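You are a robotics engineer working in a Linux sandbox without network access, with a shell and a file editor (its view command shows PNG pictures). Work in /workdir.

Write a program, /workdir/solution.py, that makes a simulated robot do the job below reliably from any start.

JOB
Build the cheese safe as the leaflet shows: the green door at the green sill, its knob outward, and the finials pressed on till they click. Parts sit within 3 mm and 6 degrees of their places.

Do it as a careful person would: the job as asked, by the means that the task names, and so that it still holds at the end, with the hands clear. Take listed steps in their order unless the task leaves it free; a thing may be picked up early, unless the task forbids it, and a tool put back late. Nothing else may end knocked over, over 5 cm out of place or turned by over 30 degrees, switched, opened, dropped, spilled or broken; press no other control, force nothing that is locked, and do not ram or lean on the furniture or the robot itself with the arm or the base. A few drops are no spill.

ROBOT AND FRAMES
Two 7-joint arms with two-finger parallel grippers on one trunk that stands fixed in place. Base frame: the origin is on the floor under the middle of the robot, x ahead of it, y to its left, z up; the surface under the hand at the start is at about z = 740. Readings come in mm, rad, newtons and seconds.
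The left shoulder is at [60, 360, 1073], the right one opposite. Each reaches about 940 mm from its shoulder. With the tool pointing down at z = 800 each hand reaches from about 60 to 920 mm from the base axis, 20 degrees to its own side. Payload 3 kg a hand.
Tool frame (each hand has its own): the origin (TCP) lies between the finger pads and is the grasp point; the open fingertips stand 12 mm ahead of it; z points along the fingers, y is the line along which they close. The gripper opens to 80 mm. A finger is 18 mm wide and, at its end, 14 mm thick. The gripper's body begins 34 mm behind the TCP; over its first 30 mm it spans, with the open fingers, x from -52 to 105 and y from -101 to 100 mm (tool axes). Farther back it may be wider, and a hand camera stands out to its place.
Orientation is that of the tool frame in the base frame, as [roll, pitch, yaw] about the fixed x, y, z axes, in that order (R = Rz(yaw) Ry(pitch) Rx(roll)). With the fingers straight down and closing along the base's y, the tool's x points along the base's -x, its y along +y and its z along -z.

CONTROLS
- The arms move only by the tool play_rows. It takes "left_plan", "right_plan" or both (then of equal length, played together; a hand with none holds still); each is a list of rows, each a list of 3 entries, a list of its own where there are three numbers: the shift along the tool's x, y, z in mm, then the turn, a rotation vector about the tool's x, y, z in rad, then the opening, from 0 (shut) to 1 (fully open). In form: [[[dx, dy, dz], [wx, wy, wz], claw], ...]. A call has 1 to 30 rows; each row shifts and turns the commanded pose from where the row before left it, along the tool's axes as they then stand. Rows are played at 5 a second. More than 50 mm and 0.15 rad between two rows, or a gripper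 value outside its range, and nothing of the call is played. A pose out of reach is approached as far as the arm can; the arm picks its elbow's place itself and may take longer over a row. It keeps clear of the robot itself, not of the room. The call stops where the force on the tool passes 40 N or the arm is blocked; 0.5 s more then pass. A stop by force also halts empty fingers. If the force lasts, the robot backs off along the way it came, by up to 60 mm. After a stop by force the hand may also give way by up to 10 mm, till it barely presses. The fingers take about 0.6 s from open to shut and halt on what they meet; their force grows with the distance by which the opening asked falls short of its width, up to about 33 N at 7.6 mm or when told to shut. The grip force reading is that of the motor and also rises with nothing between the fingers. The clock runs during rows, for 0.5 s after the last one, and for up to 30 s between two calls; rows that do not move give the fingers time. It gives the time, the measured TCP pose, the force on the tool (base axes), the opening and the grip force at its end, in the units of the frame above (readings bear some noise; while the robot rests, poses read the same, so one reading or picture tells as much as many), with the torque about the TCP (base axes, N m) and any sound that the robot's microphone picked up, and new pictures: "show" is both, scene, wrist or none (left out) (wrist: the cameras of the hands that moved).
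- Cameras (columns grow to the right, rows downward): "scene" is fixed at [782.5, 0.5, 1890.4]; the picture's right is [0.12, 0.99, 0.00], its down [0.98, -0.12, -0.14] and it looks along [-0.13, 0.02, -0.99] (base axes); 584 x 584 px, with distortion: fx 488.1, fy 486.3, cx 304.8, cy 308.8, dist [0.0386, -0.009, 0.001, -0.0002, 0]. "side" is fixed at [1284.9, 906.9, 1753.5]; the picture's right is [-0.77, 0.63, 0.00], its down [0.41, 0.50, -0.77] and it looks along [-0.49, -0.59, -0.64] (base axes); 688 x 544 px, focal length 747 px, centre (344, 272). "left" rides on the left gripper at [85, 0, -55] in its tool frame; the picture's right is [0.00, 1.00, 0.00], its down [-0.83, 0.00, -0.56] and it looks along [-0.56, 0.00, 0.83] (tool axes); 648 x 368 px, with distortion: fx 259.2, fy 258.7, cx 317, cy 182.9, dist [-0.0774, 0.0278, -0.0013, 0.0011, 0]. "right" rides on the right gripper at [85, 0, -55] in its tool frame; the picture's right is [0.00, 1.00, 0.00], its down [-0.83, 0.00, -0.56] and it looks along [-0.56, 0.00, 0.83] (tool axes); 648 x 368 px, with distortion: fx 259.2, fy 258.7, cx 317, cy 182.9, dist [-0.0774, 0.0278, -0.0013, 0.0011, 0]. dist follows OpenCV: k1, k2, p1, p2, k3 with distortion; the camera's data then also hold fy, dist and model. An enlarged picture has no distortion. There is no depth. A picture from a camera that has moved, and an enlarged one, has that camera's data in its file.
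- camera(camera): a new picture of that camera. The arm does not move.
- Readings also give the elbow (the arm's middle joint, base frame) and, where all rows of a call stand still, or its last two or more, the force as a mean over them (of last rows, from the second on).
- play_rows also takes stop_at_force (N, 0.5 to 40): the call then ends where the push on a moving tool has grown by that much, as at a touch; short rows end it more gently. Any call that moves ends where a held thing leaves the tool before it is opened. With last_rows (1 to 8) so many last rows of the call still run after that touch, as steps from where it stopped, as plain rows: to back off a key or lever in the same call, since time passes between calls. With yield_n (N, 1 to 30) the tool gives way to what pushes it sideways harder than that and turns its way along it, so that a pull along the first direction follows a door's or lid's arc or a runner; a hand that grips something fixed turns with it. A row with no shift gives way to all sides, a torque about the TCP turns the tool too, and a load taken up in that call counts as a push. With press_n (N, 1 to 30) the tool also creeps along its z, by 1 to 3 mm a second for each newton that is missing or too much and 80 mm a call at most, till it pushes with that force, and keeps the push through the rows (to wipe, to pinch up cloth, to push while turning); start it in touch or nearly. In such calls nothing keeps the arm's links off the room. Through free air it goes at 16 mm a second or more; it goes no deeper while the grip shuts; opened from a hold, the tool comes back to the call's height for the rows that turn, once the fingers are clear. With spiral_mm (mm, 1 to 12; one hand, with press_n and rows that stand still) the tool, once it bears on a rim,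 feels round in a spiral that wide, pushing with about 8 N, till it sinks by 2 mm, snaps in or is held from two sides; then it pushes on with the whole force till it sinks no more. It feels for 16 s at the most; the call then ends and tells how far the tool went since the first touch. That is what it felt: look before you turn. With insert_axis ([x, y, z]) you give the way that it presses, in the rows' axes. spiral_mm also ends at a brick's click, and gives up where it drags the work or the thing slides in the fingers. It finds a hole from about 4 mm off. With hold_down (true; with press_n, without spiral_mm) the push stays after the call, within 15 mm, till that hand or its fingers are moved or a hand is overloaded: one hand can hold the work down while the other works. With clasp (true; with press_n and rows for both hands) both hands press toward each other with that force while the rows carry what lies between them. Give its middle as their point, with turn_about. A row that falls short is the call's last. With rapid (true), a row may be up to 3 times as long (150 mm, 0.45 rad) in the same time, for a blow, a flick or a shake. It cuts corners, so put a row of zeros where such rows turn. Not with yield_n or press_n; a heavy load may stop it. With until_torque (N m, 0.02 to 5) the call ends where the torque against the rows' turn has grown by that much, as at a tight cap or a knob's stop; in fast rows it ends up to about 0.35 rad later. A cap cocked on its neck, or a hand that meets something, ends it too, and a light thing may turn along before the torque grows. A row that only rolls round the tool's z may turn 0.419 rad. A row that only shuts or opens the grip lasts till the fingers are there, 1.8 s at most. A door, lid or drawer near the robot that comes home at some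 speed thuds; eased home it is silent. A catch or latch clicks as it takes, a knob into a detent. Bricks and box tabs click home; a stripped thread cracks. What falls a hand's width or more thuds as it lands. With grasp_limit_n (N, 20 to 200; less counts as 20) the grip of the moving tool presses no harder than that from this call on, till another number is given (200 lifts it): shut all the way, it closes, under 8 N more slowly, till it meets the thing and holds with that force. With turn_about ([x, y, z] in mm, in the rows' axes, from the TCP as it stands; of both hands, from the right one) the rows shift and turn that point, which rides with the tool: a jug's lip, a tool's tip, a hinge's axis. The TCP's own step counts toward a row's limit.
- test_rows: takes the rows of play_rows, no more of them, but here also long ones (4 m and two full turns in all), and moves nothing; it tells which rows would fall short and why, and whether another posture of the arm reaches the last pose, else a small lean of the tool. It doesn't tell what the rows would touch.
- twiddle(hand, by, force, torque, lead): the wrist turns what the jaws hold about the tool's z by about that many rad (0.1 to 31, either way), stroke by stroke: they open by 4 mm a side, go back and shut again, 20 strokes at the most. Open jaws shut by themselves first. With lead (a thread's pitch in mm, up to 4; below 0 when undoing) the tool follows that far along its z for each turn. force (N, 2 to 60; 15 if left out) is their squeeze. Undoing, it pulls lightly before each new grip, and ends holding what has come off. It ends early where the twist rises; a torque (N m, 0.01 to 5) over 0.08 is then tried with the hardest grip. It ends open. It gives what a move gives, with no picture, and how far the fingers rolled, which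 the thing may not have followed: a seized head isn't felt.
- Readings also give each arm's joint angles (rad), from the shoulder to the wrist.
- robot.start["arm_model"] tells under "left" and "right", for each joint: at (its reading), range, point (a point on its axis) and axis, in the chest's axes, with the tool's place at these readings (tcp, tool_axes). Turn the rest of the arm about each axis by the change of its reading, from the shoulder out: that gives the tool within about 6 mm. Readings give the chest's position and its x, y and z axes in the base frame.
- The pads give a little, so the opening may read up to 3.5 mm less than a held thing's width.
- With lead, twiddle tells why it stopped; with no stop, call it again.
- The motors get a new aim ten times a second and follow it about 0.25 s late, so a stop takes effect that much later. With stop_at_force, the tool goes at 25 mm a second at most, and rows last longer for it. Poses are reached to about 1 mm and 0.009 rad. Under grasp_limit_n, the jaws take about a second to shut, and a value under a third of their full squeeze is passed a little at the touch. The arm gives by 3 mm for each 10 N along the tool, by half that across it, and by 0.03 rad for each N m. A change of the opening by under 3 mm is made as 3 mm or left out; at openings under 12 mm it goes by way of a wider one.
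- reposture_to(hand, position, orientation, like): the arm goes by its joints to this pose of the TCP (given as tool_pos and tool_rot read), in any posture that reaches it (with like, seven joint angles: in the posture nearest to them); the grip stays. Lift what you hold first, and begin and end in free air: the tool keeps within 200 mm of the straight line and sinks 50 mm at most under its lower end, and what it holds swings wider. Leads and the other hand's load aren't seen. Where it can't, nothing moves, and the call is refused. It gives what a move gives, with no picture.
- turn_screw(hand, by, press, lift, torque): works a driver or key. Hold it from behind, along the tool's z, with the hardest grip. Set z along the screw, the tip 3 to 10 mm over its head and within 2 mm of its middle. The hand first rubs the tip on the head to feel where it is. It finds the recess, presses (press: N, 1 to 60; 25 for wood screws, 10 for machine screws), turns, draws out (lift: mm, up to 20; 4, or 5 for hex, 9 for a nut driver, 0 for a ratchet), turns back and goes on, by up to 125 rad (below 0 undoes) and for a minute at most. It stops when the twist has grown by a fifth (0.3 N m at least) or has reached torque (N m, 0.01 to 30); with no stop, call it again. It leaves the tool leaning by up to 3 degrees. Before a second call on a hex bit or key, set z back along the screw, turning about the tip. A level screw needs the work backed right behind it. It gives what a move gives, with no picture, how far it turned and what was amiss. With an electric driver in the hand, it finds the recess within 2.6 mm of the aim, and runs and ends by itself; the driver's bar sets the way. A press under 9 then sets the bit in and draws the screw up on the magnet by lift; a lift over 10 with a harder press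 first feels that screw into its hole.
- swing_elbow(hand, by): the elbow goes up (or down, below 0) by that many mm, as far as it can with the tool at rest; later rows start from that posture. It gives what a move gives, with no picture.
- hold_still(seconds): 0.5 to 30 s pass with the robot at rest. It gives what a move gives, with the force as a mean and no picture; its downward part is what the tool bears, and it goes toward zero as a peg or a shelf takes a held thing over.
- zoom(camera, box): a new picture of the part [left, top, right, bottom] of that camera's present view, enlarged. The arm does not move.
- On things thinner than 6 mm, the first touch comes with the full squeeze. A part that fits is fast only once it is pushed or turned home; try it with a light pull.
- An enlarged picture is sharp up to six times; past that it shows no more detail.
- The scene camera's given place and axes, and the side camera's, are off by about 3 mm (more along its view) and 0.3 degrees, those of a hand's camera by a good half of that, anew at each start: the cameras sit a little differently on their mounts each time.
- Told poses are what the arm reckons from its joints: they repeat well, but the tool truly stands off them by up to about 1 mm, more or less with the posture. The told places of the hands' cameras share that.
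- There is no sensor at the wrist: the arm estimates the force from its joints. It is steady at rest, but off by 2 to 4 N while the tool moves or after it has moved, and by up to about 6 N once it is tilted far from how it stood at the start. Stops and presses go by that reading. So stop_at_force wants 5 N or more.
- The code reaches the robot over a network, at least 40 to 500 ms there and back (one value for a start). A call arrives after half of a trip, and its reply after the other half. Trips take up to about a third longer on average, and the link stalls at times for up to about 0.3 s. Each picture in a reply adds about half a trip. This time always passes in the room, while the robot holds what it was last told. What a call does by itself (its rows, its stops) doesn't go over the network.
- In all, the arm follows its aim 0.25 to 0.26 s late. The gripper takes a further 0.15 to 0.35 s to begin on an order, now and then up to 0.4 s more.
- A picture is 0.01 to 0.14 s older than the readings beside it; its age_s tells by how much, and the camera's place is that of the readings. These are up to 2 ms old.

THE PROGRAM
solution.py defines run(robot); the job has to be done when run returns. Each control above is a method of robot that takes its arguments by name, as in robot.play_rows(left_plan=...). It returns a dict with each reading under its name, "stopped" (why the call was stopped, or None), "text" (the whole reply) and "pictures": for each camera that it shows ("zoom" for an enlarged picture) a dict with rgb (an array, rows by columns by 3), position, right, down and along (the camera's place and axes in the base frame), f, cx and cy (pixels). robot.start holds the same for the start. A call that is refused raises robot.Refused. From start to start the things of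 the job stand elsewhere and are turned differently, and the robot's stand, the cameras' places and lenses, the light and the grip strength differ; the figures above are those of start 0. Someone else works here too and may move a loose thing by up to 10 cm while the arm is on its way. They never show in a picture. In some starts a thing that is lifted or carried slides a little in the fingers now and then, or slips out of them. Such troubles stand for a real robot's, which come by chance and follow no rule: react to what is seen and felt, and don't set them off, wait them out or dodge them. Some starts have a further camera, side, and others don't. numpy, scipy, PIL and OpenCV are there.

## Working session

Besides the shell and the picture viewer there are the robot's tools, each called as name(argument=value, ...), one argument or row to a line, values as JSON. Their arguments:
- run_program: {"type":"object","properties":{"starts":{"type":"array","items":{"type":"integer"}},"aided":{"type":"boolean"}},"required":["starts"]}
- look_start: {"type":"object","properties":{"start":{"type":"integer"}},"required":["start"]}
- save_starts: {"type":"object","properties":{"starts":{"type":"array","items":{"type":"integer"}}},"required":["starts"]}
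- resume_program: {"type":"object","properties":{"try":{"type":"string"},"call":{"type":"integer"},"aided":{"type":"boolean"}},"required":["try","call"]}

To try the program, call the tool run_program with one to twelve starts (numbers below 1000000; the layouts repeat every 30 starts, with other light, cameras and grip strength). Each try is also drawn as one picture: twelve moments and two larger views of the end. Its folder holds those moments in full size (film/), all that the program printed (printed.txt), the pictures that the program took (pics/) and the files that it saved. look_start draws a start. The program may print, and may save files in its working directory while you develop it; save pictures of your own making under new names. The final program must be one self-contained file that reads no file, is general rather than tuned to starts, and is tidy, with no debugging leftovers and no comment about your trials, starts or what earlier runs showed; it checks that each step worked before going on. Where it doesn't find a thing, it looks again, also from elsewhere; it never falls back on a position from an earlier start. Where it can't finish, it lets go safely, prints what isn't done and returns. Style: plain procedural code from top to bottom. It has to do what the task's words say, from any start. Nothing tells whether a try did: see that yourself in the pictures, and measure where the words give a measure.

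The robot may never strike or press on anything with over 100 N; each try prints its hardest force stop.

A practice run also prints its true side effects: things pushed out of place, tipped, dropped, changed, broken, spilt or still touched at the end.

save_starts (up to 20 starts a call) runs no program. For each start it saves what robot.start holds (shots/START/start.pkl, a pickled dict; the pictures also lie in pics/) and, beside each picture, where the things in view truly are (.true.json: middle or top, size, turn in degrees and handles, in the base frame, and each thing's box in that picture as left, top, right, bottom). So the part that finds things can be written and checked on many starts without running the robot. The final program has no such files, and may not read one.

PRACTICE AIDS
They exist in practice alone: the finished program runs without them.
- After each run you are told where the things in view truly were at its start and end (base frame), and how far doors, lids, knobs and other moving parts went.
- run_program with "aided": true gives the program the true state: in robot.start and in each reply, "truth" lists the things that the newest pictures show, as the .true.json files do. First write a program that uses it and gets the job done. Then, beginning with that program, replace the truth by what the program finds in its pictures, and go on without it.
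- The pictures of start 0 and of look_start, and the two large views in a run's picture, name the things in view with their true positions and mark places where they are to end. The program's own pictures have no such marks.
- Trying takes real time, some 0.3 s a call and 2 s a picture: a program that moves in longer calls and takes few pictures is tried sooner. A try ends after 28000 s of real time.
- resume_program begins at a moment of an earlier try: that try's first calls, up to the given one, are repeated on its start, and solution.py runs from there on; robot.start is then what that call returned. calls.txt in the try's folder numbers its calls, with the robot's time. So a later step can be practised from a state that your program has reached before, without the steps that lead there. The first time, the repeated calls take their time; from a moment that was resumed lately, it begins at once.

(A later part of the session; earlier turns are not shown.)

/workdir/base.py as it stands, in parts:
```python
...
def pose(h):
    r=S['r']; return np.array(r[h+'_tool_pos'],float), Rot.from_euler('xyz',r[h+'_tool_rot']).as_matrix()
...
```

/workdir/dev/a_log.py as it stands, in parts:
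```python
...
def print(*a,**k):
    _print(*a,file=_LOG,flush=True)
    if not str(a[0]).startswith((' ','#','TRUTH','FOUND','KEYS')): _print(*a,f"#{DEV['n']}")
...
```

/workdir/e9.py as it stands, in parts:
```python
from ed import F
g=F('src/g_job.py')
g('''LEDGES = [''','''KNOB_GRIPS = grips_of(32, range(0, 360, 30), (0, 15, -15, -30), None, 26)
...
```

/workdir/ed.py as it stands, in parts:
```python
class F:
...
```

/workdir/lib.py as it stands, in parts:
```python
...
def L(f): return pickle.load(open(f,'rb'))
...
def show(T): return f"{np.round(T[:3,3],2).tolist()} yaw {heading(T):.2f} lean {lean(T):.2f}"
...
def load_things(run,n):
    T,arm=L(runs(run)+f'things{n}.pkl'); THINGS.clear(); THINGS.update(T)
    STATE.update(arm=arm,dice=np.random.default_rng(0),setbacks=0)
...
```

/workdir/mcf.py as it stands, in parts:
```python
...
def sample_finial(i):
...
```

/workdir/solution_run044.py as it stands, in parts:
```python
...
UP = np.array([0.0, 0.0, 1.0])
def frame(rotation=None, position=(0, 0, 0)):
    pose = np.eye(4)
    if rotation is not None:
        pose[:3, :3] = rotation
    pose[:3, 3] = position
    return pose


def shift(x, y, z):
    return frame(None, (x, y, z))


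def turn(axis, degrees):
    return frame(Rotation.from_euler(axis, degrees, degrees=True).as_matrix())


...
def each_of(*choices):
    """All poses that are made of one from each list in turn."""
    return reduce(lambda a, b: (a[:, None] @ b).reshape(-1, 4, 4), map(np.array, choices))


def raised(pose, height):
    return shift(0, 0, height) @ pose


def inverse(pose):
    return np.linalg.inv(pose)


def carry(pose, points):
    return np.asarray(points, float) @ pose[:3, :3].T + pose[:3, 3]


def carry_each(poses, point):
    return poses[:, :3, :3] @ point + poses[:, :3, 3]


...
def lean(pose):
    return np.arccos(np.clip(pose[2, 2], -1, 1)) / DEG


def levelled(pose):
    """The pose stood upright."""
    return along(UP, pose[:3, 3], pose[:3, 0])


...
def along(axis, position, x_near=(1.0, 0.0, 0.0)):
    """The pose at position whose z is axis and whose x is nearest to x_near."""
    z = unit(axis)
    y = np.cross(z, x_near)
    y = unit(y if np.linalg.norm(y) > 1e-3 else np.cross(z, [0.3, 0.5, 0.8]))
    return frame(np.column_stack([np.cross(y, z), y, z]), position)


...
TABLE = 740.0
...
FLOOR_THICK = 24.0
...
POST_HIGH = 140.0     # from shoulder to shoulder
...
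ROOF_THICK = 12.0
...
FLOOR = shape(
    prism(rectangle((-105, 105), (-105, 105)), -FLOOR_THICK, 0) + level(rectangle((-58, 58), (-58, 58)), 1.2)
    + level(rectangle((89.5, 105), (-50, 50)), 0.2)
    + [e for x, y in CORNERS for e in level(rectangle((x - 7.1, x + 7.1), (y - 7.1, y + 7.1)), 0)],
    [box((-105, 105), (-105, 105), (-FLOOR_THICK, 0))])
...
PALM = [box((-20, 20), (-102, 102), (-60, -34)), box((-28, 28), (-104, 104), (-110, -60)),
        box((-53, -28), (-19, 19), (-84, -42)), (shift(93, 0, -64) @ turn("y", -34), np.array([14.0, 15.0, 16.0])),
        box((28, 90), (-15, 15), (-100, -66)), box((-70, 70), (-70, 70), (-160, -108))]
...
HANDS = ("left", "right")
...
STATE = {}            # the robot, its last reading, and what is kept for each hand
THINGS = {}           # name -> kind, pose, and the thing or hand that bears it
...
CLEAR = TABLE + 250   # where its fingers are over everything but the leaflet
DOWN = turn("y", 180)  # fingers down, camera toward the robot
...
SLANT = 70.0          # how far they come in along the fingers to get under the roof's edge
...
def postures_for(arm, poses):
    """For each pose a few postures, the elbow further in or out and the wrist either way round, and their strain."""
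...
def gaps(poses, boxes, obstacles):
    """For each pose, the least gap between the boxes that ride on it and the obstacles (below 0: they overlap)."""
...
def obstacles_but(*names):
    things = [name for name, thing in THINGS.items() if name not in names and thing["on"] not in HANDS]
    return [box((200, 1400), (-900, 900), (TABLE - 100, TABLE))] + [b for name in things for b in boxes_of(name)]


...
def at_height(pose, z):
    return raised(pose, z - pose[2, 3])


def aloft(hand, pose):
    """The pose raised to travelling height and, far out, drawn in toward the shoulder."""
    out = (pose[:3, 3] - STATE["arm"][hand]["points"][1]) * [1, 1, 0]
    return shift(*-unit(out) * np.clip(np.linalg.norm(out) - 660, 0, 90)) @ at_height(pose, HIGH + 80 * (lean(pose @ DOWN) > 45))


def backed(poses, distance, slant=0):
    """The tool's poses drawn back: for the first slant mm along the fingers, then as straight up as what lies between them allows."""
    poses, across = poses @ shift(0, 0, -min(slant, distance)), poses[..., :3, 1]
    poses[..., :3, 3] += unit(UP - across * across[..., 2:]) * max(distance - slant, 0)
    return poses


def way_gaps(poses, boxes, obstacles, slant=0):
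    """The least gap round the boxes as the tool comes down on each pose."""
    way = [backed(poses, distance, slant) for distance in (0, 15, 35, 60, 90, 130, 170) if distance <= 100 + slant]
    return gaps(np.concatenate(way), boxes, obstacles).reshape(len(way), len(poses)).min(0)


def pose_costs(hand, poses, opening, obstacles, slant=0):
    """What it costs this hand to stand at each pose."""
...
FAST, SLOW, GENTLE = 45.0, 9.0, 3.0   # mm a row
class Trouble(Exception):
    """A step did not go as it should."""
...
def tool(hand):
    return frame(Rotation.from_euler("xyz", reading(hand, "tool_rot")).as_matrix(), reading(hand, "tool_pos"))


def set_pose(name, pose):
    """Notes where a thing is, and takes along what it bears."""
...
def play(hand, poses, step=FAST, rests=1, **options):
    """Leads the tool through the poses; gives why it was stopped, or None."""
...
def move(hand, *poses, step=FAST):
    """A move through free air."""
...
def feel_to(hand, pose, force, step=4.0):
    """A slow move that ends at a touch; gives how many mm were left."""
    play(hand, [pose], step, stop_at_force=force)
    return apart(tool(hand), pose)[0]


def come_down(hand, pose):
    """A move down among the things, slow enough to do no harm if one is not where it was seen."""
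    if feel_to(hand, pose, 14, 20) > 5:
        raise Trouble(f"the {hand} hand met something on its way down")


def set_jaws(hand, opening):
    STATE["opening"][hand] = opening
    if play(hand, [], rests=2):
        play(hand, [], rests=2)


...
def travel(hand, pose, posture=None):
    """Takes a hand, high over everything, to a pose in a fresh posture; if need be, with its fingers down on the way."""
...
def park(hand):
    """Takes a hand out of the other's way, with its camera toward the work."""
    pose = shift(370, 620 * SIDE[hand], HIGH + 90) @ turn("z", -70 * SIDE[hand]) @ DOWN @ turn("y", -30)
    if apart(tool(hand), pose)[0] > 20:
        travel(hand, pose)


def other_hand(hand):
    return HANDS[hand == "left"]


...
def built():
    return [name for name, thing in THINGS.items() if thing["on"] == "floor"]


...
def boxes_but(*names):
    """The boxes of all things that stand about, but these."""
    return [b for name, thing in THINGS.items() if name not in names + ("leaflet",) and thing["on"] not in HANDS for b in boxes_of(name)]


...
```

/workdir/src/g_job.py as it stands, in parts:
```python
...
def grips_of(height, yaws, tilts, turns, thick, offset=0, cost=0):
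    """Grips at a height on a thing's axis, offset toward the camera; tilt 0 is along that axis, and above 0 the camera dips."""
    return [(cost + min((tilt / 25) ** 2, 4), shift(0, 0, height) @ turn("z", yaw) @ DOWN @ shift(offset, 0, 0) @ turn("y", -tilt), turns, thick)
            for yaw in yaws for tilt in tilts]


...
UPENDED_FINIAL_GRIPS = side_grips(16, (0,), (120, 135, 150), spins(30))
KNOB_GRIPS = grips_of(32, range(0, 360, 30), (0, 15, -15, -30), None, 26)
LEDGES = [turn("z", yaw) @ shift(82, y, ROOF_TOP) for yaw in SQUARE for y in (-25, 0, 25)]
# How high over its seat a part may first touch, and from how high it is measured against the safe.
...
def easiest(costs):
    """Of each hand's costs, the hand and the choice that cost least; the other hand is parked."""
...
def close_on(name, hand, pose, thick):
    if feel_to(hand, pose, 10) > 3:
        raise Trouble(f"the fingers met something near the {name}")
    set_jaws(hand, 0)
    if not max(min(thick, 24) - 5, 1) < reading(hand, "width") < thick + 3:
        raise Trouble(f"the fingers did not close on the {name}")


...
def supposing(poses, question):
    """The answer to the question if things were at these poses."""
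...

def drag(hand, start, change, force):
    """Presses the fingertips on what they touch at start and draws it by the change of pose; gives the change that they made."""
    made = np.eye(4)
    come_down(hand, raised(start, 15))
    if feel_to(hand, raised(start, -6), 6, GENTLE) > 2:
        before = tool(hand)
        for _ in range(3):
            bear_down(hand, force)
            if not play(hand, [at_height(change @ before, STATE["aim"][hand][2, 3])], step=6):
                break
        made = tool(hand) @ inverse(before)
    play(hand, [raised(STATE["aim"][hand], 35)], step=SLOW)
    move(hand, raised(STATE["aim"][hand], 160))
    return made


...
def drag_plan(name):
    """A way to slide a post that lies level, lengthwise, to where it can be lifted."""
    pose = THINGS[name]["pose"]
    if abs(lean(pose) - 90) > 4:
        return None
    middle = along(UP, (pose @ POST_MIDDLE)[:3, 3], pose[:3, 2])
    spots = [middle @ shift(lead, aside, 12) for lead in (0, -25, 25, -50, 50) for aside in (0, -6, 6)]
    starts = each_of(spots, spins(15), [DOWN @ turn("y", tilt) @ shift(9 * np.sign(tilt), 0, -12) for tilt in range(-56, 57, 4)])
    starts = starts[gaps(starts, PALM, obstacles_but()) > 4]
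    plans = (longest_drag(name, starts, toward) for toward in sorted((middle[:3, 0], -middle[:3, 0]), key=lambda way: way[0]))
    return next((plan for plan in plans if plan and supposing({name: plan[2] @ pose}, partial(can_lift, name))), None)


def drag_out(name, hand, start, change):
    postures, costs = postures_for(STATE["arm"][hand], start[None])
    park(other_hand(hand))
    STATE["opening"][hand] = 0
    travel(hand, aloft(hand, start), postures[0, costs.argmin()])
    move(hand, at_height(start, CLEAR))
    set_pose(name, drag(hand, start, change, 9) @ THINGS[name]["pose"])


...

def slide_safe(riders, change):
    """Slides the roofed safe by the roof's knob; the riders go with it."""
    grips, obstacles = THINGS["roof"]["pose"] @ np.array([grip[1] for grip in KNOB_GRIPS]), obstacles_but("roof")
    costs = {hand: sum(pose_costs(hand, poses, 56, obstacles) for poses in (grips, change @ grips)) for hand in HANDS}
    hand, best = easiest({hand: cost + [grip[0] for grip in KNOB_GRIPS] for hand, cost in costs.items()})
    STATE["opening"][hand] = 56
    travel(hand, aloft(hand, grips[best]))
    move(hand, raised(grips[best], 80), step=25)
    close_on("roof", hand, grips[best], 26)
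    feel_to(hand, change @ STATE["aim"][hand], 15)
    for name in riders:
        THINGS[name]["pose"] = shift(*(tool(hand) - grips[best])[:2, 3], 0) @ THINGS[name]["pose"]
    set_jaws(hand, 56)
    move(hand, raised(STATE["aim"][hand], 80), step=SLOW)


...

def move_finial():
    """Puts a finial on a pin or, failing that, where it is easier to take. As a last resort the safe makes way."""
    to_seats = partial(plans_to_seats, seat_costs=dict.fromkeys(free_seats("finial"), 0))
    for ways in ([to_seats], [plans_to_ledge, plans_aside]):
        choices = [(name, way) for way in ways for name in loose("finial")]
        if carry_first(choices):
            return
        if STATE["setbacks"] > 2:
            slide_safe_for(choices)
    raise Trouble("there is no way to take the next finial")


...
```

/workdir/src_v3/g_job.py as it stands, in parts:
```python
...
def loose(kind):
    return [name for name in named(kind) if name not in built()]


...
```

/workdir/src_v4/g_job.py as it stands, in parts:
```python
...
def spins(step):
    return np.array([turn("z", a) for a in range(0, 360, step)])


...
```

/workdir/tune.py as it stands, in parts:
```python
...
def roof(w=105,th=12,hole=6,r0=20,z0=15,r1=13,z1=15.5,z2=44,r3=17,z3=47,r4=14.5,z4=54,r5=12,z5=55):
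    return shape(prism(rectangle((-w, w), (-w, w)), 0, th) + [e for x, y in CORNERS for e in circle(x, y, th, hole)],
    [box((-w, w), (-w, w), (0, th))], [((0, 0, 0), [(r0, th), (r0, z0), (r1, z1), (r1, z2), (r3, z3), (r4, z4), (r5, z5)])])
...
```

resume_program(
  try="044_start46",
  call=615,
  aided=true,
)

```text
start 46: the program ran to its end; ended at 1906 s after 232 calls; force stops 0; side effects: none; picture: runs/046_start46/film.png
truly, at the start (base frame, mm): cheese safe floor middle [705.0, -62.0, 752.0], turned 98.0 degrees; grooved post middle [775.0, -245.0, 844.0], turned 90.0 degrees; grooved post middle [705.0, -245.0, 844.0], turned 180.0 degrees; grooved post middle [635.0, -245.0, 844.0], turned 90.0 degrees; grooved post middle [565.0, -245.0, 844.0], turned 0.0 degrees; gauze door middle [781.0, -385.0, 821.0], turned 90.0 degrees; gauze panel middle [705.0, -385.0, 821.0], turned 90.0 degrees; gauze panel middle [635.0, -385.0, 821.0], turned 90.0 degrees; gauze panel middle [565.0, -385.0, 821.0], turned 90.0 degrees; cheese safe roof middle [640.0, 205.0, 789.0], turned 90.0 degrees; wooden finial middle [788.0, 115.0, 768.0], turned 90.0 degrees; wooden finial middle [788.0, 175.0, 768.0], turned 90.0 degrees; wooden finial middle [788.0, 235.0, 768.0], turned 90.0 degrees; wooden finial middle [789.0, 311.0, 764.0], turned -11.0 degrees; leaflet middle [405.0, 226.0, 873.0], turned 89.0 degrees; roof board middle [670.0, 205.0, 751.0], turned 90.0 degrees
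truly, at the end (base frame, mm): cheese safe floor middle [780.0, -63.0, 752.0], turned 94.0 degrees; grooved post middle [695.0, 12.0, 842.0], turned -86.0 degrees; grooved post middle [866.0, -137.0, 842.0], turned 94.0 degrees; grooved post middle [855.0, 22.0, 842.0], turned -176.0 degrees; grooved post middle [705.0, -148.0, 842.0], turned 4.0 degrees; gauze door middle [866.0, -57.0, 833.0], turned 94.0 degrees; gauze panel middle [775.0, 18.0, 833.0], turned 4.0 degrees; gauze panel middle [786.0, -143.0, 833.0], turned 4.0 degrees; gauze panel middle [701.0, -68.0, 833.0], turned 94.0 degrees; cheese safe roof middle [780.0, -62.0, 932.0], turned 93.0 degrees; wooden finial middle [855.0, 22.0, 933.0], turned 92.0 degrees; wooden finial middle [695.0, 12.0, 933.0], turned 99.0 degrees; wooden finial middle [705.0, -148.0, 933.0], turned 118.0 degrees; wooden finial middle [866.0, -137.0, 933.0], turned -67.0 degrees; checked napkin middle [452.0, -484.0, 765.0], its own corners [[430.0, -482.0, 752.0], [431.0, -369.0, 744.0], [450.0, -597.0, 772.0], [417.0, -545.0, 740.0]], 19% lying open; copper jam pan middle [470.0, -960.0, 905.0], turned 90.0 degrees
Taking stock again: the safe had to be slid along #29
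CARRY finial 4 #50 left c20.1 set_down grip [-9.0, 0.0, 15.0] tilt 23 thick 41 slant 70.0 #50
Taking stock again: the fingers met something near the finial 4 #58
CARRY finial 4 #85 left c20.1 set_down grip [-9.0, 0.0, 15.0] tilt 23 thick 41 slant 70.0 #85
CARRY finial 4 #107 left c6.0 set_down grip [6.0, 0.0, 16.0] tilt 10 thick 24 slant 0 #107
Taking stock again: the safe had to be slid along #141
CARRY finial 4 #162 right c3.6 set_in grip [0.0, 0.0, 17.0] tilt 20 thick 24 slant 0 #162
The cheese safe is built. #232
calls 232 sim 1905.9 real 1986 #232
```

View /workdir/runs/046_start46/film.png

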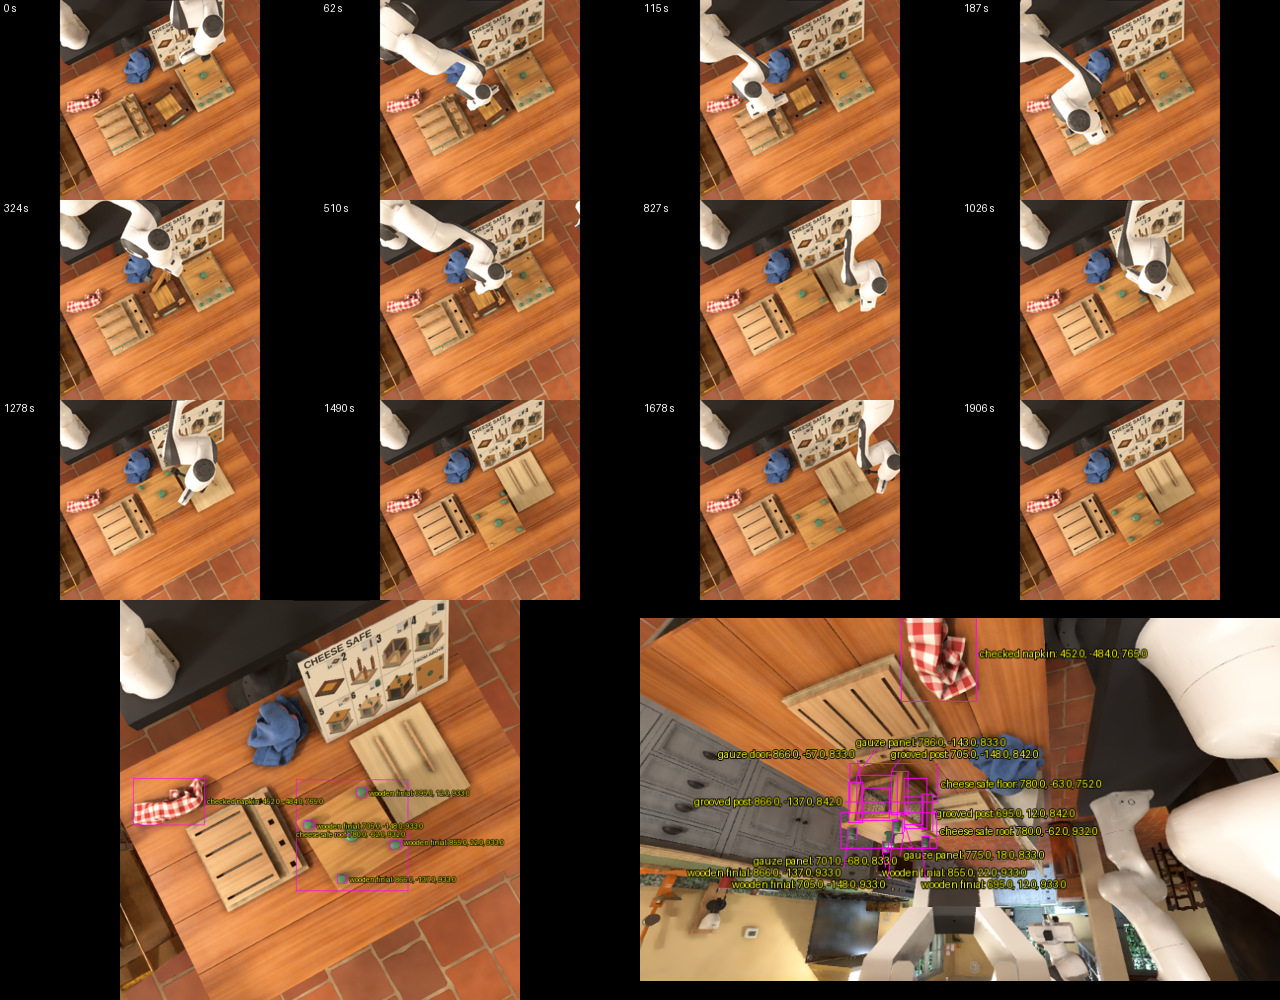

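```bash
cd /workdir; ls runs | tail -3; grep -v -E "^    (fit|find|green)" runs/046_start46/log.txt | cut -c1-230 | grep -v "true#" | head -50
```

```text
044_start52
044_start53
046_start46
FOUND floor [638.5, -67.8, 764.0] y0.7 l0.0; rack [669.7, -343.1, 740.0] y0.1 l0.0; board [669.6, 204.2, 740.0] y-0.0 l0.0; leaflet [406.3, 224.6, 740.0] y-0.5 l0.0; finial 4 [672.0, 51.0, 740.0] y0.0 l0.0
    finial_in [8, 9] [672.0, 51.0, 755.0] ([669.0, 50.5, 753.1], [-1.0, -0.06, -0.02])
Taking stock again: the safe had to be slid along
TRUTH at stock floor [812, -65, 752] 90; post [731, 15, 842] -90; post [892, -144, 842] 91; post [891, 16, 842] -180; post [732, -145, 842] 0; door [897, -63, 833] 91; panel [810, 16, 833] 0; panel [812, -145, 833] 0; roof [812, -
FOUND floor [810.8, -63.9, 764.0] y0.3 l0.0; rack [669.8, -342.9, 740.0] y0.1 l0.0; board [669.8, 205.4, 740.0] y-0.1 l0.0; leaflet [406.3, 224.6, 740.0] y-0.5 l0.0; finial 4 [685.5, 51.5, 752.0] y0.0 l90.0
    finial_in [18, 19] [671.0, 51.0, 752.0] ([671.4, 52.1, 749.0], [-1.0, -0.08, 0.05])
CARRY finial 4 #50 left c20.1 set_down grip [-9.0, 0.0, 15.0] tilt 23 thick 41 slant 70.0
#53 t1525 plan finial 4: left c20.1 to set_down [680.0, 385.0] h15 tilt 23/23 yaw -56/-105 q[0.2, 0.3, 0.3, 1.8, 0.4, 0.9, -0.8] w40.57883832488647
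    #58 l [672.5, 57.9, 774.2] F[0.4, 0.5, 0.8] w51.8 {'stop_at_force': 10} | stopped in row 14 (left hand): TOUCH
Taking stock again: the fingers met something near the finial 4
TRUTH at stock floor [812, -65, 752] 90; post [731, 15, 842] -90; post [892, -144, 842] 91; post [891, 16, 842] -180; post [732, -145, 842] 0; door [897, -63, 833] 91; panel [810, 16, 833] 0; panel [812, -145, 833] 0; panel [732, 
FOUND floor [810.7, -63.2, 764.0] y0.1 l0.0; rack [669.3, -342.2, 740.0] y-0.0 l0.0; board [673.7, 206.1, 740.0] y1.0 l0.0; leaflet [406.3, 224.6, 740.0] y-0.5 l0.0; finial 4 [672.0, 54.0, 740.0] y0.0 l0.0
    finial_in [32, 33] [672.0, 54.0, 755.0] ([670.8, 51.5, 751.1], [-1.0, -0.08, -0.01])
CARRY finial 4 #85 left c20.1 set_down grip [-9.0, 0.0, 15.0] tilt 23 thick 41 slant 70.0
#88 t1610 plan finial 4: left c20.1 to set_down [761.0, 388.0] h15 tilt 23/23 yaw -55/-15 q[0.2, 0.3, 0.3, 1.8, 0.4, 0.9, -0.8] w40.57883832488647
    #100 l [760.1, 389.0, 761.2] F[0.5, 1.8, 0.4] w35.0 {'stop_at_force': 7} | stopped in row 15 (left hand): TOUCH
    finial_in [35, 36] [760.0, 389.0, 752.0] ([762.7, 392.8, 749.8], [-0.7, -0.72, -0.01])
CARRY finial 4 #107 left c6.0 set_down grip [6.0, 0.0, 16.0] tilt 10 thick 24 slant 0
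#110 t1668 plan finial 4: left c6.0 to set_down [786.0, 24.0] h16 tilt 10/80 yaw 46/90 q[0.0, 0.3, -0.0, 1.7, -0.1, 1.0, 0.8] w24
    #124 l [785.0, 25.1, 932.5] F[1.2, -0.3, 1.2] w22.2 {'stop_at_force': 8} | stopped in row 5 (left hand): TOUCH
    finial_in [39, 40] [786.0, 19.0, 933.0] ([785.5, 18.9, 930.4], [-0.0, 0.0, 1.0])
    #138 r [763.5, -63.4, 942.4] F[7.5, 0.4, 6.8] w25.8 {'stop_at_force': 15} | heard: pop, pop, pop
Taking stock again: the safe had to be slid along
TRUTH at stock floor [780, -63, 752] 94; post [695, 13, 842] -86; post [866, -137, 842] 94; post [856, 23, 842] -176; post [705, -148, 842] 4; door [866, -57, 833] 94; panel [775, 18, 833] 4; panel [785, -143, 833] 4; roof [781, -
FOUND floor [779.6, -61.5, 764.0] y3.4 l0.0; rack [669.7, -343.0, 740.0] y0.1 l0.0; board [673.7, 204.6, 740.0] y0.9 l0.0; leaflet [406.3, 224.6, 740.0] y-0.5 l0.0; finial 4 [738.2, 18.7, 916.0] y0.0 l0.0
    finial_in [49, 50] [738.0, 19.0, 931.0] ([749.5, 20.6, 931.5], [-0.01, -0.0, 1.0])
CARRY finial 4 #162 right c3.6 set_in grip [0.0, 0.0, 17.0] tilt 20 thick 24 slant 0
#166 t1790 plan finial 4: right c3.6 to set_in [864.0, -137.0] h17 tilt 20/20 yaw 180/-177 q[0.4, 0.3, 0.2, 1.7, -0.3, 0.8, -2.4] w24
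    #180 r [866.4, -136.8, 935.0] F[0.3, -0.7, -0.5] w22.5 {'stop_at_force': 8} | stopped in row 9 (right hand): TOUCH
    #186 r [866.5, -136.5, 933.5] F[-0.3, -2.0, 12.5] w22.5 {} | heard: snap
    #196 l [855.1, 22.7, 966.0] F[0.5, 1.3, -1.0] w0.0 {'stop_at_force': 6} | stopped in row 7 (left hand): TOUCH
    #204 l [855.2, 22.2, 964.5] F[-2.6, 2.8, 19.0] w0.0 {} | heard: snap
    #212 r [706.2, -147.1, 962.7] F[-1.3, -0.2, -0.7] w0.0 {'stop_at_force': 6} | stopped in row 7 (right hand): TOUCH
    #216 r [705.8, -147.1, 961.6] F[-1.0, 0.0, 11.7] w0.0 {} | heard: snap
    #223 l [695.1, 13.3, 963.0] F[0.5, 1.8, -0.5] w0.0 {'stop_at_force': 6} | stopped in row 6 (left hand): TOUCH
    #228 l [695.2, 12.7, 961.8] F[-0.4, 3.1, 13.3] w0.0 {} | heard: snap
The cheese safe is built.
calls 232 sim 1905.9 real 1986
```

```bash
cd /workdir && python3 - <<'E'
from lib import *
C=L('/workdir/runs/046_start46/calls.pkl')
for i,(n,k,r) in enumerate(C):
    if n!='play_rows': continue
    h='left' if 'left_plan' in k else 'right'; p=r[h+'_tool_pos']
    if (i<32 or 125<i<142) and p[2]<1000:
        T=frame(Rotation.from_euler('xyz',r[h+'_tool_rot']).as_matrix(),p)
        print(i,h,len(k[h+'_plan']),p,'F',r[h+'_force'],'M',r[h+'_torque'],'w',r[h+'_width'],'z',T[:3,2].round(2).tolist(),'y',T[:3,1].round(2).tolist(),r.get('heard'),(r['stopped'] or '')[:20])
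E
grep -h "DRAG" runs/0{39,40,41}_*/log.txt | head -8; grep -h -E "w6[0-9]" runs/040_*/log.txt | head -5 | cut -c1-160
```

```text
22 right 22 [638.0, -68.6, 935.8] F [1.1, -0.2, -1.0] M [-0.02, 0.04, 0.2] w 56.0 z [0.26, 0.0, -0.97] y [-0.01, 1.0, 0.0] None 
23 right 2 [638.3, -67.7, 936.9] F [0.4, -1.0, 0.3] M [0.18, 0.08, 0.18] w 26.0 z [0.26, 0.01, -0.97] y [-0.02, 1.0, 0.0] None 
24 right 30 [753.3, -65.7, 939.3] F [-8.7, -2.3, 3.8] M [-0.08, -0.08, 0.14] w 26.0 z [0.25, 0.0, -0.97] y [-0.01, 1.0, 0.0] None 
25 right 17 [817.6, -65.3, 939.4] F [-4.8, -0.7, 4.5] M [-0.12, 0.02, -0.08] w 26.0 z [0.25, 0.0, -0.97] y [-0.01, 1.0, 0.0] None 
26 right 2 [816.7, -65.3, 939.1] F [0.0, -0.6, -1.9] M [-0.06, -0.11, 0.02] w 56.0 z [0.26, 0.0, -0.97] y [-0.01, 1.0, 0.0] None 
132 right 21 [811.9, -63.1, 935.3] F [1.8, 0.1, -1.6] M [-0.13, 0.0, 0.05] w 56.0 z [0.23, 0.13, -0.97] y [-0.5, 0.87, -0.0] None 
133 right 2 [812.4, -63.6, 937.6] F [2.5, -1.7, -0.2] M [0.03, -0.05, 0.24] w 26.0 z [0.23, 0.13, -0.97] y [-0.5, 0.87, -0.0] None 
134 right 14 [763.5, -63.4, 942.4] F [7.5, 0.4, 6.8] M [-0.28, -0.33, 0.14] w 25.8 z [0.24, 0.13, -0.96] y [-0.51, 0.86, -0.01] pop, pop, pop 
135 right 2 [764.5, -63.5, 942.2] F [-0.2, -1.8, -1.0] M [0.08, -0.2, 0.07] w 55.8 z [0.24, 0.12, -0.96] y [-0.51, 0.86, -0.02] None 
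DRAG #30 left tilt 0 want [-74.0, -13.0, -0.0] made [-72.0, -14.0, -0.0]
DRAG #134 left tilt 24 want [-80.0, 2.0, 0.0] made [-78.0, 0.0, -0.0]
DRAG #31 left tilt 0 want [-118.0, 11.0, -0.0] made [-116.0, 10.0, -0.0]
DRAG #26 left tilt 0 want [-98.0, -9.0, -0.0] made [-98.0, -10.0, 0.0]
DRAG #47 left tilt 0 want [-96.0, -9.0, -0.0] made [-91.0, -11.0, 0.0]
DRAG #188 right tilt 16 want [140.0, 3.0, 0.0] made [140.0, 6.0, -0.0]
DRAG #303 right tilt 8 want [-140.0, -3.0, 0.0] made [-134.0, -2.0, 0.0]
DRAG #368 right tilt 16 want [140.0, 1.0, 0.0] made [138.0, 3.0, -0.0]
    #23 l [689.8, 40.8, 776.3] F[0.5, 1.3, 0.8] w63.9 {'stop_at_force': 6} | stopped in row 8 (left hand): TOUCH
```

```bash
cd /workdir && cat > e10.py <<'E'
from ed import F
g=F('src/g_job.py')
g('''KNOB_GRIPS = grips_of(32, range(0, 360, 30), (0, 15, -15, -30), None, 26)
''','')
g('''LEDGES = [''','''FINGERTIPS = [DOWN @ turn("y", tilt) @ shift(9 * np.sign(tilt), 0, -12) for tilt in range(-56, 57, 4)]
LEDGES = [''')
g('''each_of(spots, spins(15), [DOWN @ turn("y", tilt) @ shift(9 * np.sign(tilt), 0, -12) for tilt in range(-56, 57, 4)])''','''each_of(spots, spins(15), FINGERTIPS)''')
g('''def drag_out(name, hand, start, change):
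    postures, costs = postures_for(STATE["arm"][hand], start[None])
    park(other_hand(hand))
    STATE["opening"][hand] = 0
    travel(hand, aloft(hand, start), postures[0, costs.argmin()])
    move(hand, at_height(start, CLEAR))
    set_pose(name, drag(hand, start, change, 9) @ THINGS[name]["pose"])
''','''def drag_out(name, hand, start, change, force=9, opening=0):
    postures, costs = postures_for(STATE["arm"][hand], start[None])
    park(other_hand(hand))
    STATE["opening"][hand] = opening
    travel(hand, aloft(hand, start), postures[0, costs.argmin()])
    move(hand, at_height(start, max(CLEAR, start[2, 3] + 80)))
    set_pose(name, drag(hand, start, change, force) @ THINGS[name]["pose"])
''')
s=open('src/g_job.py').read()
a=s.index('def slide_safe(riders, change):'); b=s.index('def move_finial():')
s=s[:a]+'''def slide_safe(change):
    """Slides the roofed safe with the fingertips. They press on the roof's trailing side, so that it does not tip."""
    back = along(UP, carry(THINGS["roof"]["pose"], [0, 0, ROOF_THICK]), -change[:3, 3])
    starts = each_of([back @ shift(lead, 0, 0) for lead in (88, 72, 56)], spins(30), FINGERTIPS[::2])
    ease = 0.5 * (88 - carry(inverse(back), carry_each(starts, [0, 0, 12]))[:, 0]) / 16 + 4 * (1 + starts[:, 2, 2])
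    ease += 2 * np.abs(starts[:, :3, 1] @ back[:3, 0])
    ends = (raised(starts, 4), obstacles_but()), (raised(change @ starts, 4), obstacles_but(*built()))
    hand, best = easiest({hand: ease + sum(pose_costs(hand, poses, 20, obstacles) for poses, obstacles in ends) for hand in HANDS})
    drag_out("floor", hand, starts[best], change, 18, 20)
    set_pose("floor", at_height(levelled(THINGS["floor"]["pose"]), TABLE + FLOOR_THICK))


def slide_safe_for(choices):
    """Slides the safe along the lane between rack and roof board, if that makes one of the choices possible."""
    floor, rack = THINGS["floor"]["pose"], THINGS["rack"]["pose"]
    lane = rack[:3, 0] * np.sign(rack[:3, 0] @ THINGS["board"]["pose"][:3, 0])
    for name in loose("finial"):
        THINGS[name]["on"] = "roof" if THINGS[name]["pose"][2, 3] > TABLE + POST_HIGH else None
    riders = ["floor"] + [name for name, thing in THINGS.items() if thing["on"] in ("floor", "roof")]
    lengths = np.array([-35, 30, 90, 150]) - (floor - rack)[:3, 3] @ lane
    for length in sorted(lengths[np.abs(lengths) > 25], key=abs):
        steps = np.array([shift(*lane * part) for part in np.linspace(0, length, 12)])
        if gaps(steps @ floor, FLOOR["bulk"], boxes_but(*riders)).min() > -3:
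            slid = {name: steps[-1] @ THINGS[name]["pose"] for name in riders}
            if supposing(slid, lambda: any(next(way(name), None) for name, way in choices)):
                slide_safe(steps[-1])
                raise Trouble("the safe had to be slid along")


'''+s[b:]
open('src/g_job.py','w').write(s)
E
python3 e10.py && cat > t94.py <<'E'
from lib import *
import lib
def fake(name,hand,start,change,force,opening):
    print(hand,start[:3,3].round(),'z',start[:3,2].round(2),'y',start[:3,1].round(2)); set_pose(name,change@THINGS[name]['pose'])
lib.drag_out=fake; lib.park=lambda h:None
load_things('046_start46',1); STATE['setbacks']=4
for d in (-175,175,-60):
    t=time.time(); print(show(THINGS['floor']['pose'])); lib.slide_safe(shift(d,0,0)); print(time.time()-t)
E
python3 t94.py && ./build.sh a c q r
```

```text
[810.76, -63.86, 764.0] yaw 0.26 lean 0.00
right [870. -64. 931.] z [ 0.41  0.   -0.91] y [0. 1. 0.]
1.3099441528320312
[635.76, -63.86, 764.0] yaw 0.26 lean 0.00
right [548. -64. 928.] z [ 0. -0. -1.] y [0. 1. 0.]
1.1799023151397705
[810.76, -63.86, 764.0] yaw 0.26 lean 0.00
right [870. -64. 931.] z [ 0.41  0.   -0.91] y [0. 1. 0.]
1.1411759853363037
2409 solution.py
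```

resume_program(
  try="044_start46",
  call=615,
  aided=true,
)

```text
start 46: the program ran to its end; ended at 1997 s after 272 calls; force stops 0; side effects: none; picture: runs/047_start46/film.png
truly, at the start (base frame, mm): cheese safe floor middle [705.0, -62.0, 752.0], turned 98.0 degrees; grooved post middle [775.0, -245.0, 844.0], turned 90.0 degrees; grooved post middle [705.0, -245.0, 844.0], turned 180.0 degrees; grooved post middle [635.0, -245.0, 844.0], turned 90.0 degrees; grooved post middle [565.0, -245.0, 844.0], turned 0.0 degrees; gauze door middle [781.0, -385.0, 821.0], turned 90.0 degrees; gauze panel middle [705.0, -385.0, 821.0], turned 90.0 degrees; gauze panel middle [635.0, -385.0, 821.0], turned 90.0 degrees; gauze panel middle [565.0, -385.0, 821.0], turned 90.0 degrees; cheese safe roof middle [640.0, 205.0, 789.0], turned 90.0 degrees; wooden finial middle [788.0, 115.0, 768.0], turned 90.0 degrees; wooden finial middle [788.0, 175.0, 768.0], turned 90.0 degrees; wooden finial middle [788.0, 235.0, 768.0], turned 90.0 degrees; wooden finial middle [789.0, 311.0, 764.0], turned -11.0 degrees; leaflet middle [405.0, 226.0, 873.0], turned 89.0 degrees; roof board middle [670.0, 205.0, 751.0], turned 90.0 degrees
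truly, at the end (base frame, mm): cheese safe floor middle [773.0, -63.0, 752.0], turned 93.0 degrees; grooved post middle [688.0, 12.0, 842.0], turned -87.0 degrees; grooved post middle [857.0, -138.0, 842.0], turned 93.0 degrees; grooved post middle [848.0, 22.0, 842.0], turned -177.0 degrees; grooved post middle [697.0, -147.0, 842.0], turned 3.0 degrees; gauze door middle [858.0, -57.0, 833.0], turned 94.0 degrees; gauze panel middle [768.0, 17.0, 833.0], turned 3.0 degrees; gauze panel middle [778.0, -143.0, 833.0], turned 3.0 degrees; gauze panel middle [693.0, -68.0, 833.0], turned 94.0 degrees; cheese safe roof middle [772.0, -63.0, 932.0], turned 93.0 degrees; wooden finial middle [848.0, 22.0, 933.0], turned 92.0 degrees; wooden finial middle [688.0, 12.0, 933.0], turned 85.0 degrees; wooden finial middle [697.0, -147.0, 933.0], turned 94.0 degrees; wooden finial middle [857.0, -138.0, 933.0], turned 22.0 degrees; checked napkin middle [452.0, -484.0, 765.0], its own corners [[430.0, -482.0, 752.0], [431.0, -369.0, 744.0], [450.0, -597.0, 772.0], [417.0, -545.0, 740.0]], 19% lying open; copper jam pan middle [470.0, -960.0, 905.0], turned 90.0 degrees
DRAG #33 right tilt 8 want [181.0, 1.0, -0.0] made [180.0, 3.0, 1.0] #33
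Taking stock again: the safe had to be slid along #33
DRAG #68 right tilt 8 want [26.0, 0.0, -0.0] made [23.0, 3.0, 1.0] #68
Taking stock again: the safe had to be slid along #68
CARRY finial 4 #88 left c20.6 set_down grip [-9.0, -0.0, 15.0] tilt 23 thick 41 slant 70.0 #88
Taking stock again: the fingers met something near the finial 4 #96
CARRY finial 4 #123 left c20.5 set_down grip [-9.0, 0.0, 15.0] tilt 23 thick 41 slant 70.0 #123
CARRY finial 4 #145 left c6.1 set_down grip [6.0, 0.0, 16.0] tilt 30 thick 24 slant 0 #145
DRAG #190 right tilt 32 want [-52.0, -0.0, 0.0] made [-46.0, -2.0, 1.0] #190
Taking stock again: the safe had to be slid along #190
CARRY finial 4 #211 right c2.4 set_in grip [0.0, 0.0, 17.0] tilt 20 thick 24 slant 0 #211
The cheese safe is built. #272
calls 272 sim 1997.2 real 1043 #272
```

```bash
cd /workdir; grep -E "heard|DRAG|FOUND|TOUCH" runs/047_start46/log.txt | sed 's/; rack.*leaflet[^;]*//' | cut -c1-170; grep TRUTH runs/047_start46/log.txt | cut -c1-110; python3 - <<'E'
from lib import *
C=L('/workdir/runs/047_start46/calls.pkl')
for i,(n,k,r) in enumerate(C):
    if n!='play_rows': continue
    h='left' if 'left_plan' in k else 'right'; p=r[h+'_tool_pos']
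    if (i<34 or 178<i<190) and p[2]<950 and len(k[h+'_plan'])>3: print(i,h,len(k[h+'_plan']),p,'F',r[h+'_force'],r.get('heard'),(r['stopped'] or '')[:20])
E
```

```text
FOUND floor [638.3, -67.8, 764.0] y0.7 l0.0; finial 4 [672.0, 51.0, 740.0] y0.0 l0.0
    #24 r [543.5, -68.1, 929.2] F[-0.5, -0.6, 1.0] w19.5 {'stop_at_force': 6} | stopped in row 8 (right hand): TOUCH
    #30 r [715.8, -64.8, 929.8] F[-13.9, -0.9, 17.0] w19.5 {} | heard: pop, pop, pop
DRAG #33 right tilt 8 want [181.0, 1.0, -0.0] made [180.0, 3.0, 1.0]
FOUND floor [793.6, -62.2, 764.0] y2.6 l0.0; finial 4 [685.2, 50.6, 752.0] y0.0 l90.0
    #59 r [698.7, -63.4, 929.1] F[-0.7, -0.3, 0.4] w20.2 {'stop_at_force': 6} | stopped in row 8 (right hand): TOUCH
DRAG #68 right tilt 8 want [26.0, 0.0, -0.0] made [23.0, 3.0, 1.0]
FOUND floor [810.9, -59.5, 764.0] y2.6 l0.0; finial 4 [687.7, 54.4, 752.0] y0.0 l90.0
    #96 l [672.4, 55.8, 772.9] F[-0.2, -0.3, -0.8] w51.8 {'stop_at_force': 10} | stopped in row 15 (left hand): TOUCH
FOUND floor [811.0, -59.8, 764.0] y2.8 l0.0; finial 4 [672.0, 54.0, 740.0] y0.0 l0.0
    #131 l [671.3, 51.5, 762.7] F[1.2, 0.4, 0.4] w51.5 {'stop_at_force': 10} | stopped in row 17 (left hand): TOUCH
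    #138 l [679.3, 386.3, 762.0] F[-1.9, 0.6, 0.3] w35.2 {'stop_at_force': 7} | stopped in row 15 (left hand): TOUCH
    #165 l [721.8, -64.4, 932.7] F[0.3, 1.6, 1.0] w22.5 {'stop_at_force': 8} | stopped in row 5 (left hand): TOUCH
    #178 r [900.4, -59.4, 930.8] F[1.9, 0.3, -0.9] w20.0 {'stop_at_force': 6} | stopped in row 8 (right hand): TOUCH
DRAG #190 right tilt 32 want [-52.0, -0.0, 0.0] made [-46.0, -2.0, 1.0]
FOUND floor [771.0, -61.5, 764.0] y3.4 l0.0; finial 4 [687.0, -65.9, 916.0] y0.6 l0.0
    #228 r [857.6, -138.8, 935.2] F[0.7, -0.8, -0.9] w22.5 {'stop_at_force': 8} | stopped in row 9 (right hand): TOUCH
    #234 r [857.9, -138.5, 933.7] F[-0.6, -0.4, 13.3] w22.5 {} | heard: snap
    #244 l [847.1, 21.7, 964.7] F[-0.1, 1.3, 1.9] w0.0 {'stop_at_force': 6} | heard: snap / stopped in row 7 (left hand): TOUCH
    #252 r [696.5, -146.7, 962.7] F[-0.9, -2.3, 1.1] w0.0 {'stop_at_force': 6} | stopped in row 7 (right hand): TOUCH
    #256 r [697.3, -146.6, 961.1] F[-2.6, -3.1, 11.8] w0.0 {} | heard: snap
    #263 l [688.0, 13.1, 962.8] F[-1.0, 1.4, -0.9] w0.0 {'stop_at_force': 6} | stopped in row 8 (left hand): TOUCH
    #268 l [689.3, 12.1, 961.8] F[-2.1, 3.1, 12.8] w0.0 {} | heard: snap
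TRUTH at stock floor [794, -63, 752] 93; post [711, 13, 842] -87; post [878, -139, 842] 93; post [871, 21, 842
TRUTH at stock floor [812, -60, 752] 93; post [728, 15, 842] -87; post [895, -137, 842] 93; post [888, 24, 842
TRUTH at stock floor [812, -60, 752] 93; post [728, 15, 842] -87; post [895, -137, 842] 93; post [888, 24, 842
TRUTH at stock floor [773, -63, 752] 93; post [687, 13, 842] -87; post [857, -138, 842] 93; post [848, 22, 842
22 right 5 [543.3, -68.6, 944.5] F [-0.7, -1.1, 0.2] None 
23 right 9 [543.5, -68.1, 929.2] F [-0.5, -0.6, 1.0] None stopped in row 8 (ri
29 right 30 [715.8, -64.8, 929.8] F [-13.9, -0.9, 17.0] pop, pop, pop 
184 right 10 [853.9, -61.3, 931.7] F [16.5, -1.3, 17.7] None 
185 right 5 [848.7, -59.1, 948.2] F [0.8, -1.7, -2.2] None 
```

```bash
cd /workdir && cat > e11.py <<'E'
from ed import F
g=F('src/g_job.py')
g('''def drag(hand, start, change, force):
    """Presses the fingertips on what they touch at start and draws it by the change of pose; gives the change that they made."""
    made = np.eye(4)
    come_down(hand, raised(start, 15))
''','''def drag(hand, start, change, force, slant=0):
    """Presses the fingertips on what they touch at start and draws it by the change of pose; gives the change that they made.
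    They come and go along the fingers for slant mm."""
    made = np.eye(4)
    for back in sorted({0, slant}, reverse=True):
        come_down(hand, raised(start, 15) @ shift(0, 0, -back))
''')
g('''    play(hand, [raised(STATE["aim"][hand], 35)], step=SLOW)
    move(hand, raised(STATE["aim"][hand], 160))
''','''    play(hand, [backed(raised(STATE["aim"][hand], 15), slant + 20, slant)], step=SLOW)
    move(hand, raised(STATE["aim"][hand], 160))
''')
g('''def drag_out(name, hand, start, change, force=9, opening=0):''','''def drag_out(name, hand, start, change, force=9, opening=0, slant=0):''')
g('''    travel(hand, aloft(hand, start), postures[0, costs.argmin()])
    move(hand, at_height(start, max(CLEAR, start[2, 3] + 80)))
    set_pose(name, drag(hand, start, change, force) @ THINGS[name]["pose"])
''','''    travel(hand, aloft(hand, backed(start, slant, slant)), postures[0, costs.argmin()])
    move(hand, at_height(backed(start, slant, slant), CLEAR))
    set_pose(name, drag(hand, start, change, force, slant) @ THINGS[name]["pose"])
''')
s=open('src/g_job.py').read()
a=s.index('def slide_safe(change):'); b=s.index('def slide_safe_for(')
s=s[:a]+'''def slide_safe(change):
    """Slides the roofed safe with the fingertips on the near rim of its floor; pushed higher up, its posts would lean."""
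    floor = min(THINGS["floor"]["pose"] @ spins(90), key=lambda pose: pose[0, 0])
    offsets = np.array([0, -15, 15, -30, 30, -45, 45])
    starts = each_of([floor @ shift(99, offset, 0) for offset in offsets], spins(180), FINGERTIPS)
    ease = np.repeat(np.abs(offsets) / 15, len(starts) // len(offsets))
    costs = {hand: pose_costs(hand, raised(starts, 4), 20, obstacles_but(), SLANT) + ease
             + pose_costs(hand, raised(change @ starts, 4), 20, obstacles_but(*built()), SLANT) for hand in HANDS}
    hand, best = easiest(costs)
    drag_out("floor", hand, starts[best], change, 22, 20, SLANT)
    set_pose("floor", at_height(levelled(THINGS["floor"]["pose"]), TABLE + FLOOR_THICK))


'''+s[b:]
open('src/g_job.py','w').write(s)
E
cp src/g_job.py g_roofpress.bak; python3 e11.py && cat > t94.py <<'E'
from mcf import *
import lib
def fake(name,hand,start,change,*a):
    ob=obstacles_but(); F=THINGS['floor']['pose']
    OUT.append(f"{hand[0]} rel{(start-F)[:3,3].round().tolist()} tilt{lean(start@DOWN):.0f} cam{'up' if start[2,0]>0 else 'dn'} gap{way_gaps(start[None],PALM,ob,SLANT)[0]:.0f}"); set_pose(name,change@THINGS[name]['pose'])
lib.drag_out=fake; lib.park=lambda h:None
for i in [-1,14,92,7,91,29,22]+list(range(200,220)):
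    if i<0: load_things('047_start46',1); set_pose('floor',shift(-155,0,0)@THINGS['floor']['pose'])
    else: sample_finial(i)
    if i>=200 or i<0: THINGS.pop('finial 4')
    STATE['setbacks']=3; OUT=[]; s=-1 if THINGS['board']['pose'][0,0]<0 else 1
    for d in (120*s,-60*s):
        try: lib.slide_safe(shift(d,0,0))
        except Trouble: OUT.append('NONE'); set_pose('floor',shift(d,0,0)@THINGS['floor']['pose'])
        THINGS.pop('finial 4',None)
    print(i,' | '.join(OUT).replace('.0','').replace(', ',','))
E
python3 t94.py
```

```text
-1 NONE | r rel[-98,-34,15] tilt40 camdn gap3
14 NONE | NONE
92 NONE | r rel[-101,0,15] tilt44 camdn gap3
7 NONE | r rel[-101,-0,15] tilt44 camdn gap3
91 NONE | r rel[-101,0,15] tilt44 camdn gap3
29 NONE | NONE
22 NONE | r rel[-101,1,15] tilt44 camdn gap3
200 NONE | r rel[-100,-10,15] tilt44 camdn gap3
201 NONE | NONE
202 NONE | r rel[-101,1,15] tilt44 camdn gap3
203 NONE | NONE
204 NONE | r rel[-101,6,15] tilt44 camdn gap3
205 r rel[-101,-1,15] tilt44 camdn gap3 | r rel[-100,-1,15] tilt40 camdn gap3
206 NONE | r rel[-101,-2,15] tilt44 camdn gap3
207 NONE | r rel[-101,-0,15] tilt44 camdn gap3
208 NONE | r rel[-101,2,15] tilt44 camdn gap3
209 NONE | NONE
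210 NONE | r rel[-99,-32,15] tilt40 camdn gap3
211 NONE | r rel[-101,0,15] tilt44 camdn gap3
212 NONE | r rel[-101,0,15] tilt44 camdn gap3
213 NONE | r rel[-100,-11,15] tilt44 camdn gap3
214 NONE | NONE
215 NONE | r rel[-101,-1,15] tilt44 camdn gap3
216 NONE | r rel[-101,3,15] tilt44 camdn gap3
217 NONE | r rel[-101,2,15] tilt44 camdn gap3
218 NONE | NONE
219 NONE | r rel[-101,4,15] tilt44 camdn gap3
```

```bash
cd /workdir && cp g_roofpress.bak src/g_job.py && cat > e12.py <<'E'
from ed import F
g=F('src/g_job.py')
g('''FINGERTIPS = [DOWN @ turn("y", tilt) @ shift(9 * np.sign(tilt), 0, -12) for tilt in range(-56, 57, 4)]
''','''KNOB_GRIPS = grips_of(30, (0, 180), (0, 15, -15, 30, -30), None, 26)
''')
g('''each_of(spots, spins(15), FINGERTIPS)''','''each_of(spots, spins(15), [DOWN @ turn("y", tilt) @ shift(9 * np.sign(tilt), 0, -12) for tilt in range(-56, 57, 4)])''')
g('change, force=9, opening=0):','change):')
g('''    STATE["opening"][hand] = opening
    travel(hand, aloft(hand, start), postures[0, costs.argmin()])
    move(hand, at_height(start, max(CLEAR, start[2, 3] + 80)))
    set_pose(name, drag(hand, start, change, force) @ THINGS[name]["pose"])
''','''    STATE["opening"][hand] = 0
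    travel(hand, aloft(hand, start), postures[0, costs.argmin()])
    move(hand, at_height(start, CLEAR))
    set_pose(name, drag(hand, start, change, 9) @ THINGS[name]["pose"])
''')
s=open('src/g_job.py').read()
a=s.index('def slide_safe(change):'); b=s.index('def slide_safe_for(')
s=s[:a]+'''def slide_safe(change):
    """Slides the roofed safe by the roof's knob. The jaws close across the way, so that they do not pry at the roof."""
    grips = along(UP, THINGS["roof"]["pose"][:3, 3], change[:3, 3]) @ np.array([grip[1] for grip in KNOB_GRIPS])
    costs = {hand: pose_costs(hand, grips, 56, obstacles_but("roof")) + [grip[0] for grip in KNOB_GRIPS]
             + pose_costs(hand, change @ grips, 56, obstacles_but(*built())) for hand in HANDS}
    hand, best = easiest(costs)
    STATE["opening"][hand] = 56
    travel(hand, aloft(hand, grips[best]))
    move(hand, raised(grips[best], 80), step=25)
    close_on("roof", hand, grips[best], 26)
    feel_to(hand, change @ STATE["aim"][hand], 15, 2)
    set_pose("floor", shift(*(tool(hand) - grips[best])[:2, 3], 0) @ THINGS["floor"]["pose"])
    set_jaws(hand, 56)
    move(hand, raised(STATE["aim"][hand], 80), step=SLOW)


'''+s[b:]
open('src/g_job.py','w').write(s)
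E
python3 e12.py && ./build.sh a c q r && diff src/g_job.py src_v13/g_job.py | grep -c '^[<>]'
```

```text
2413 solution.py
49
```

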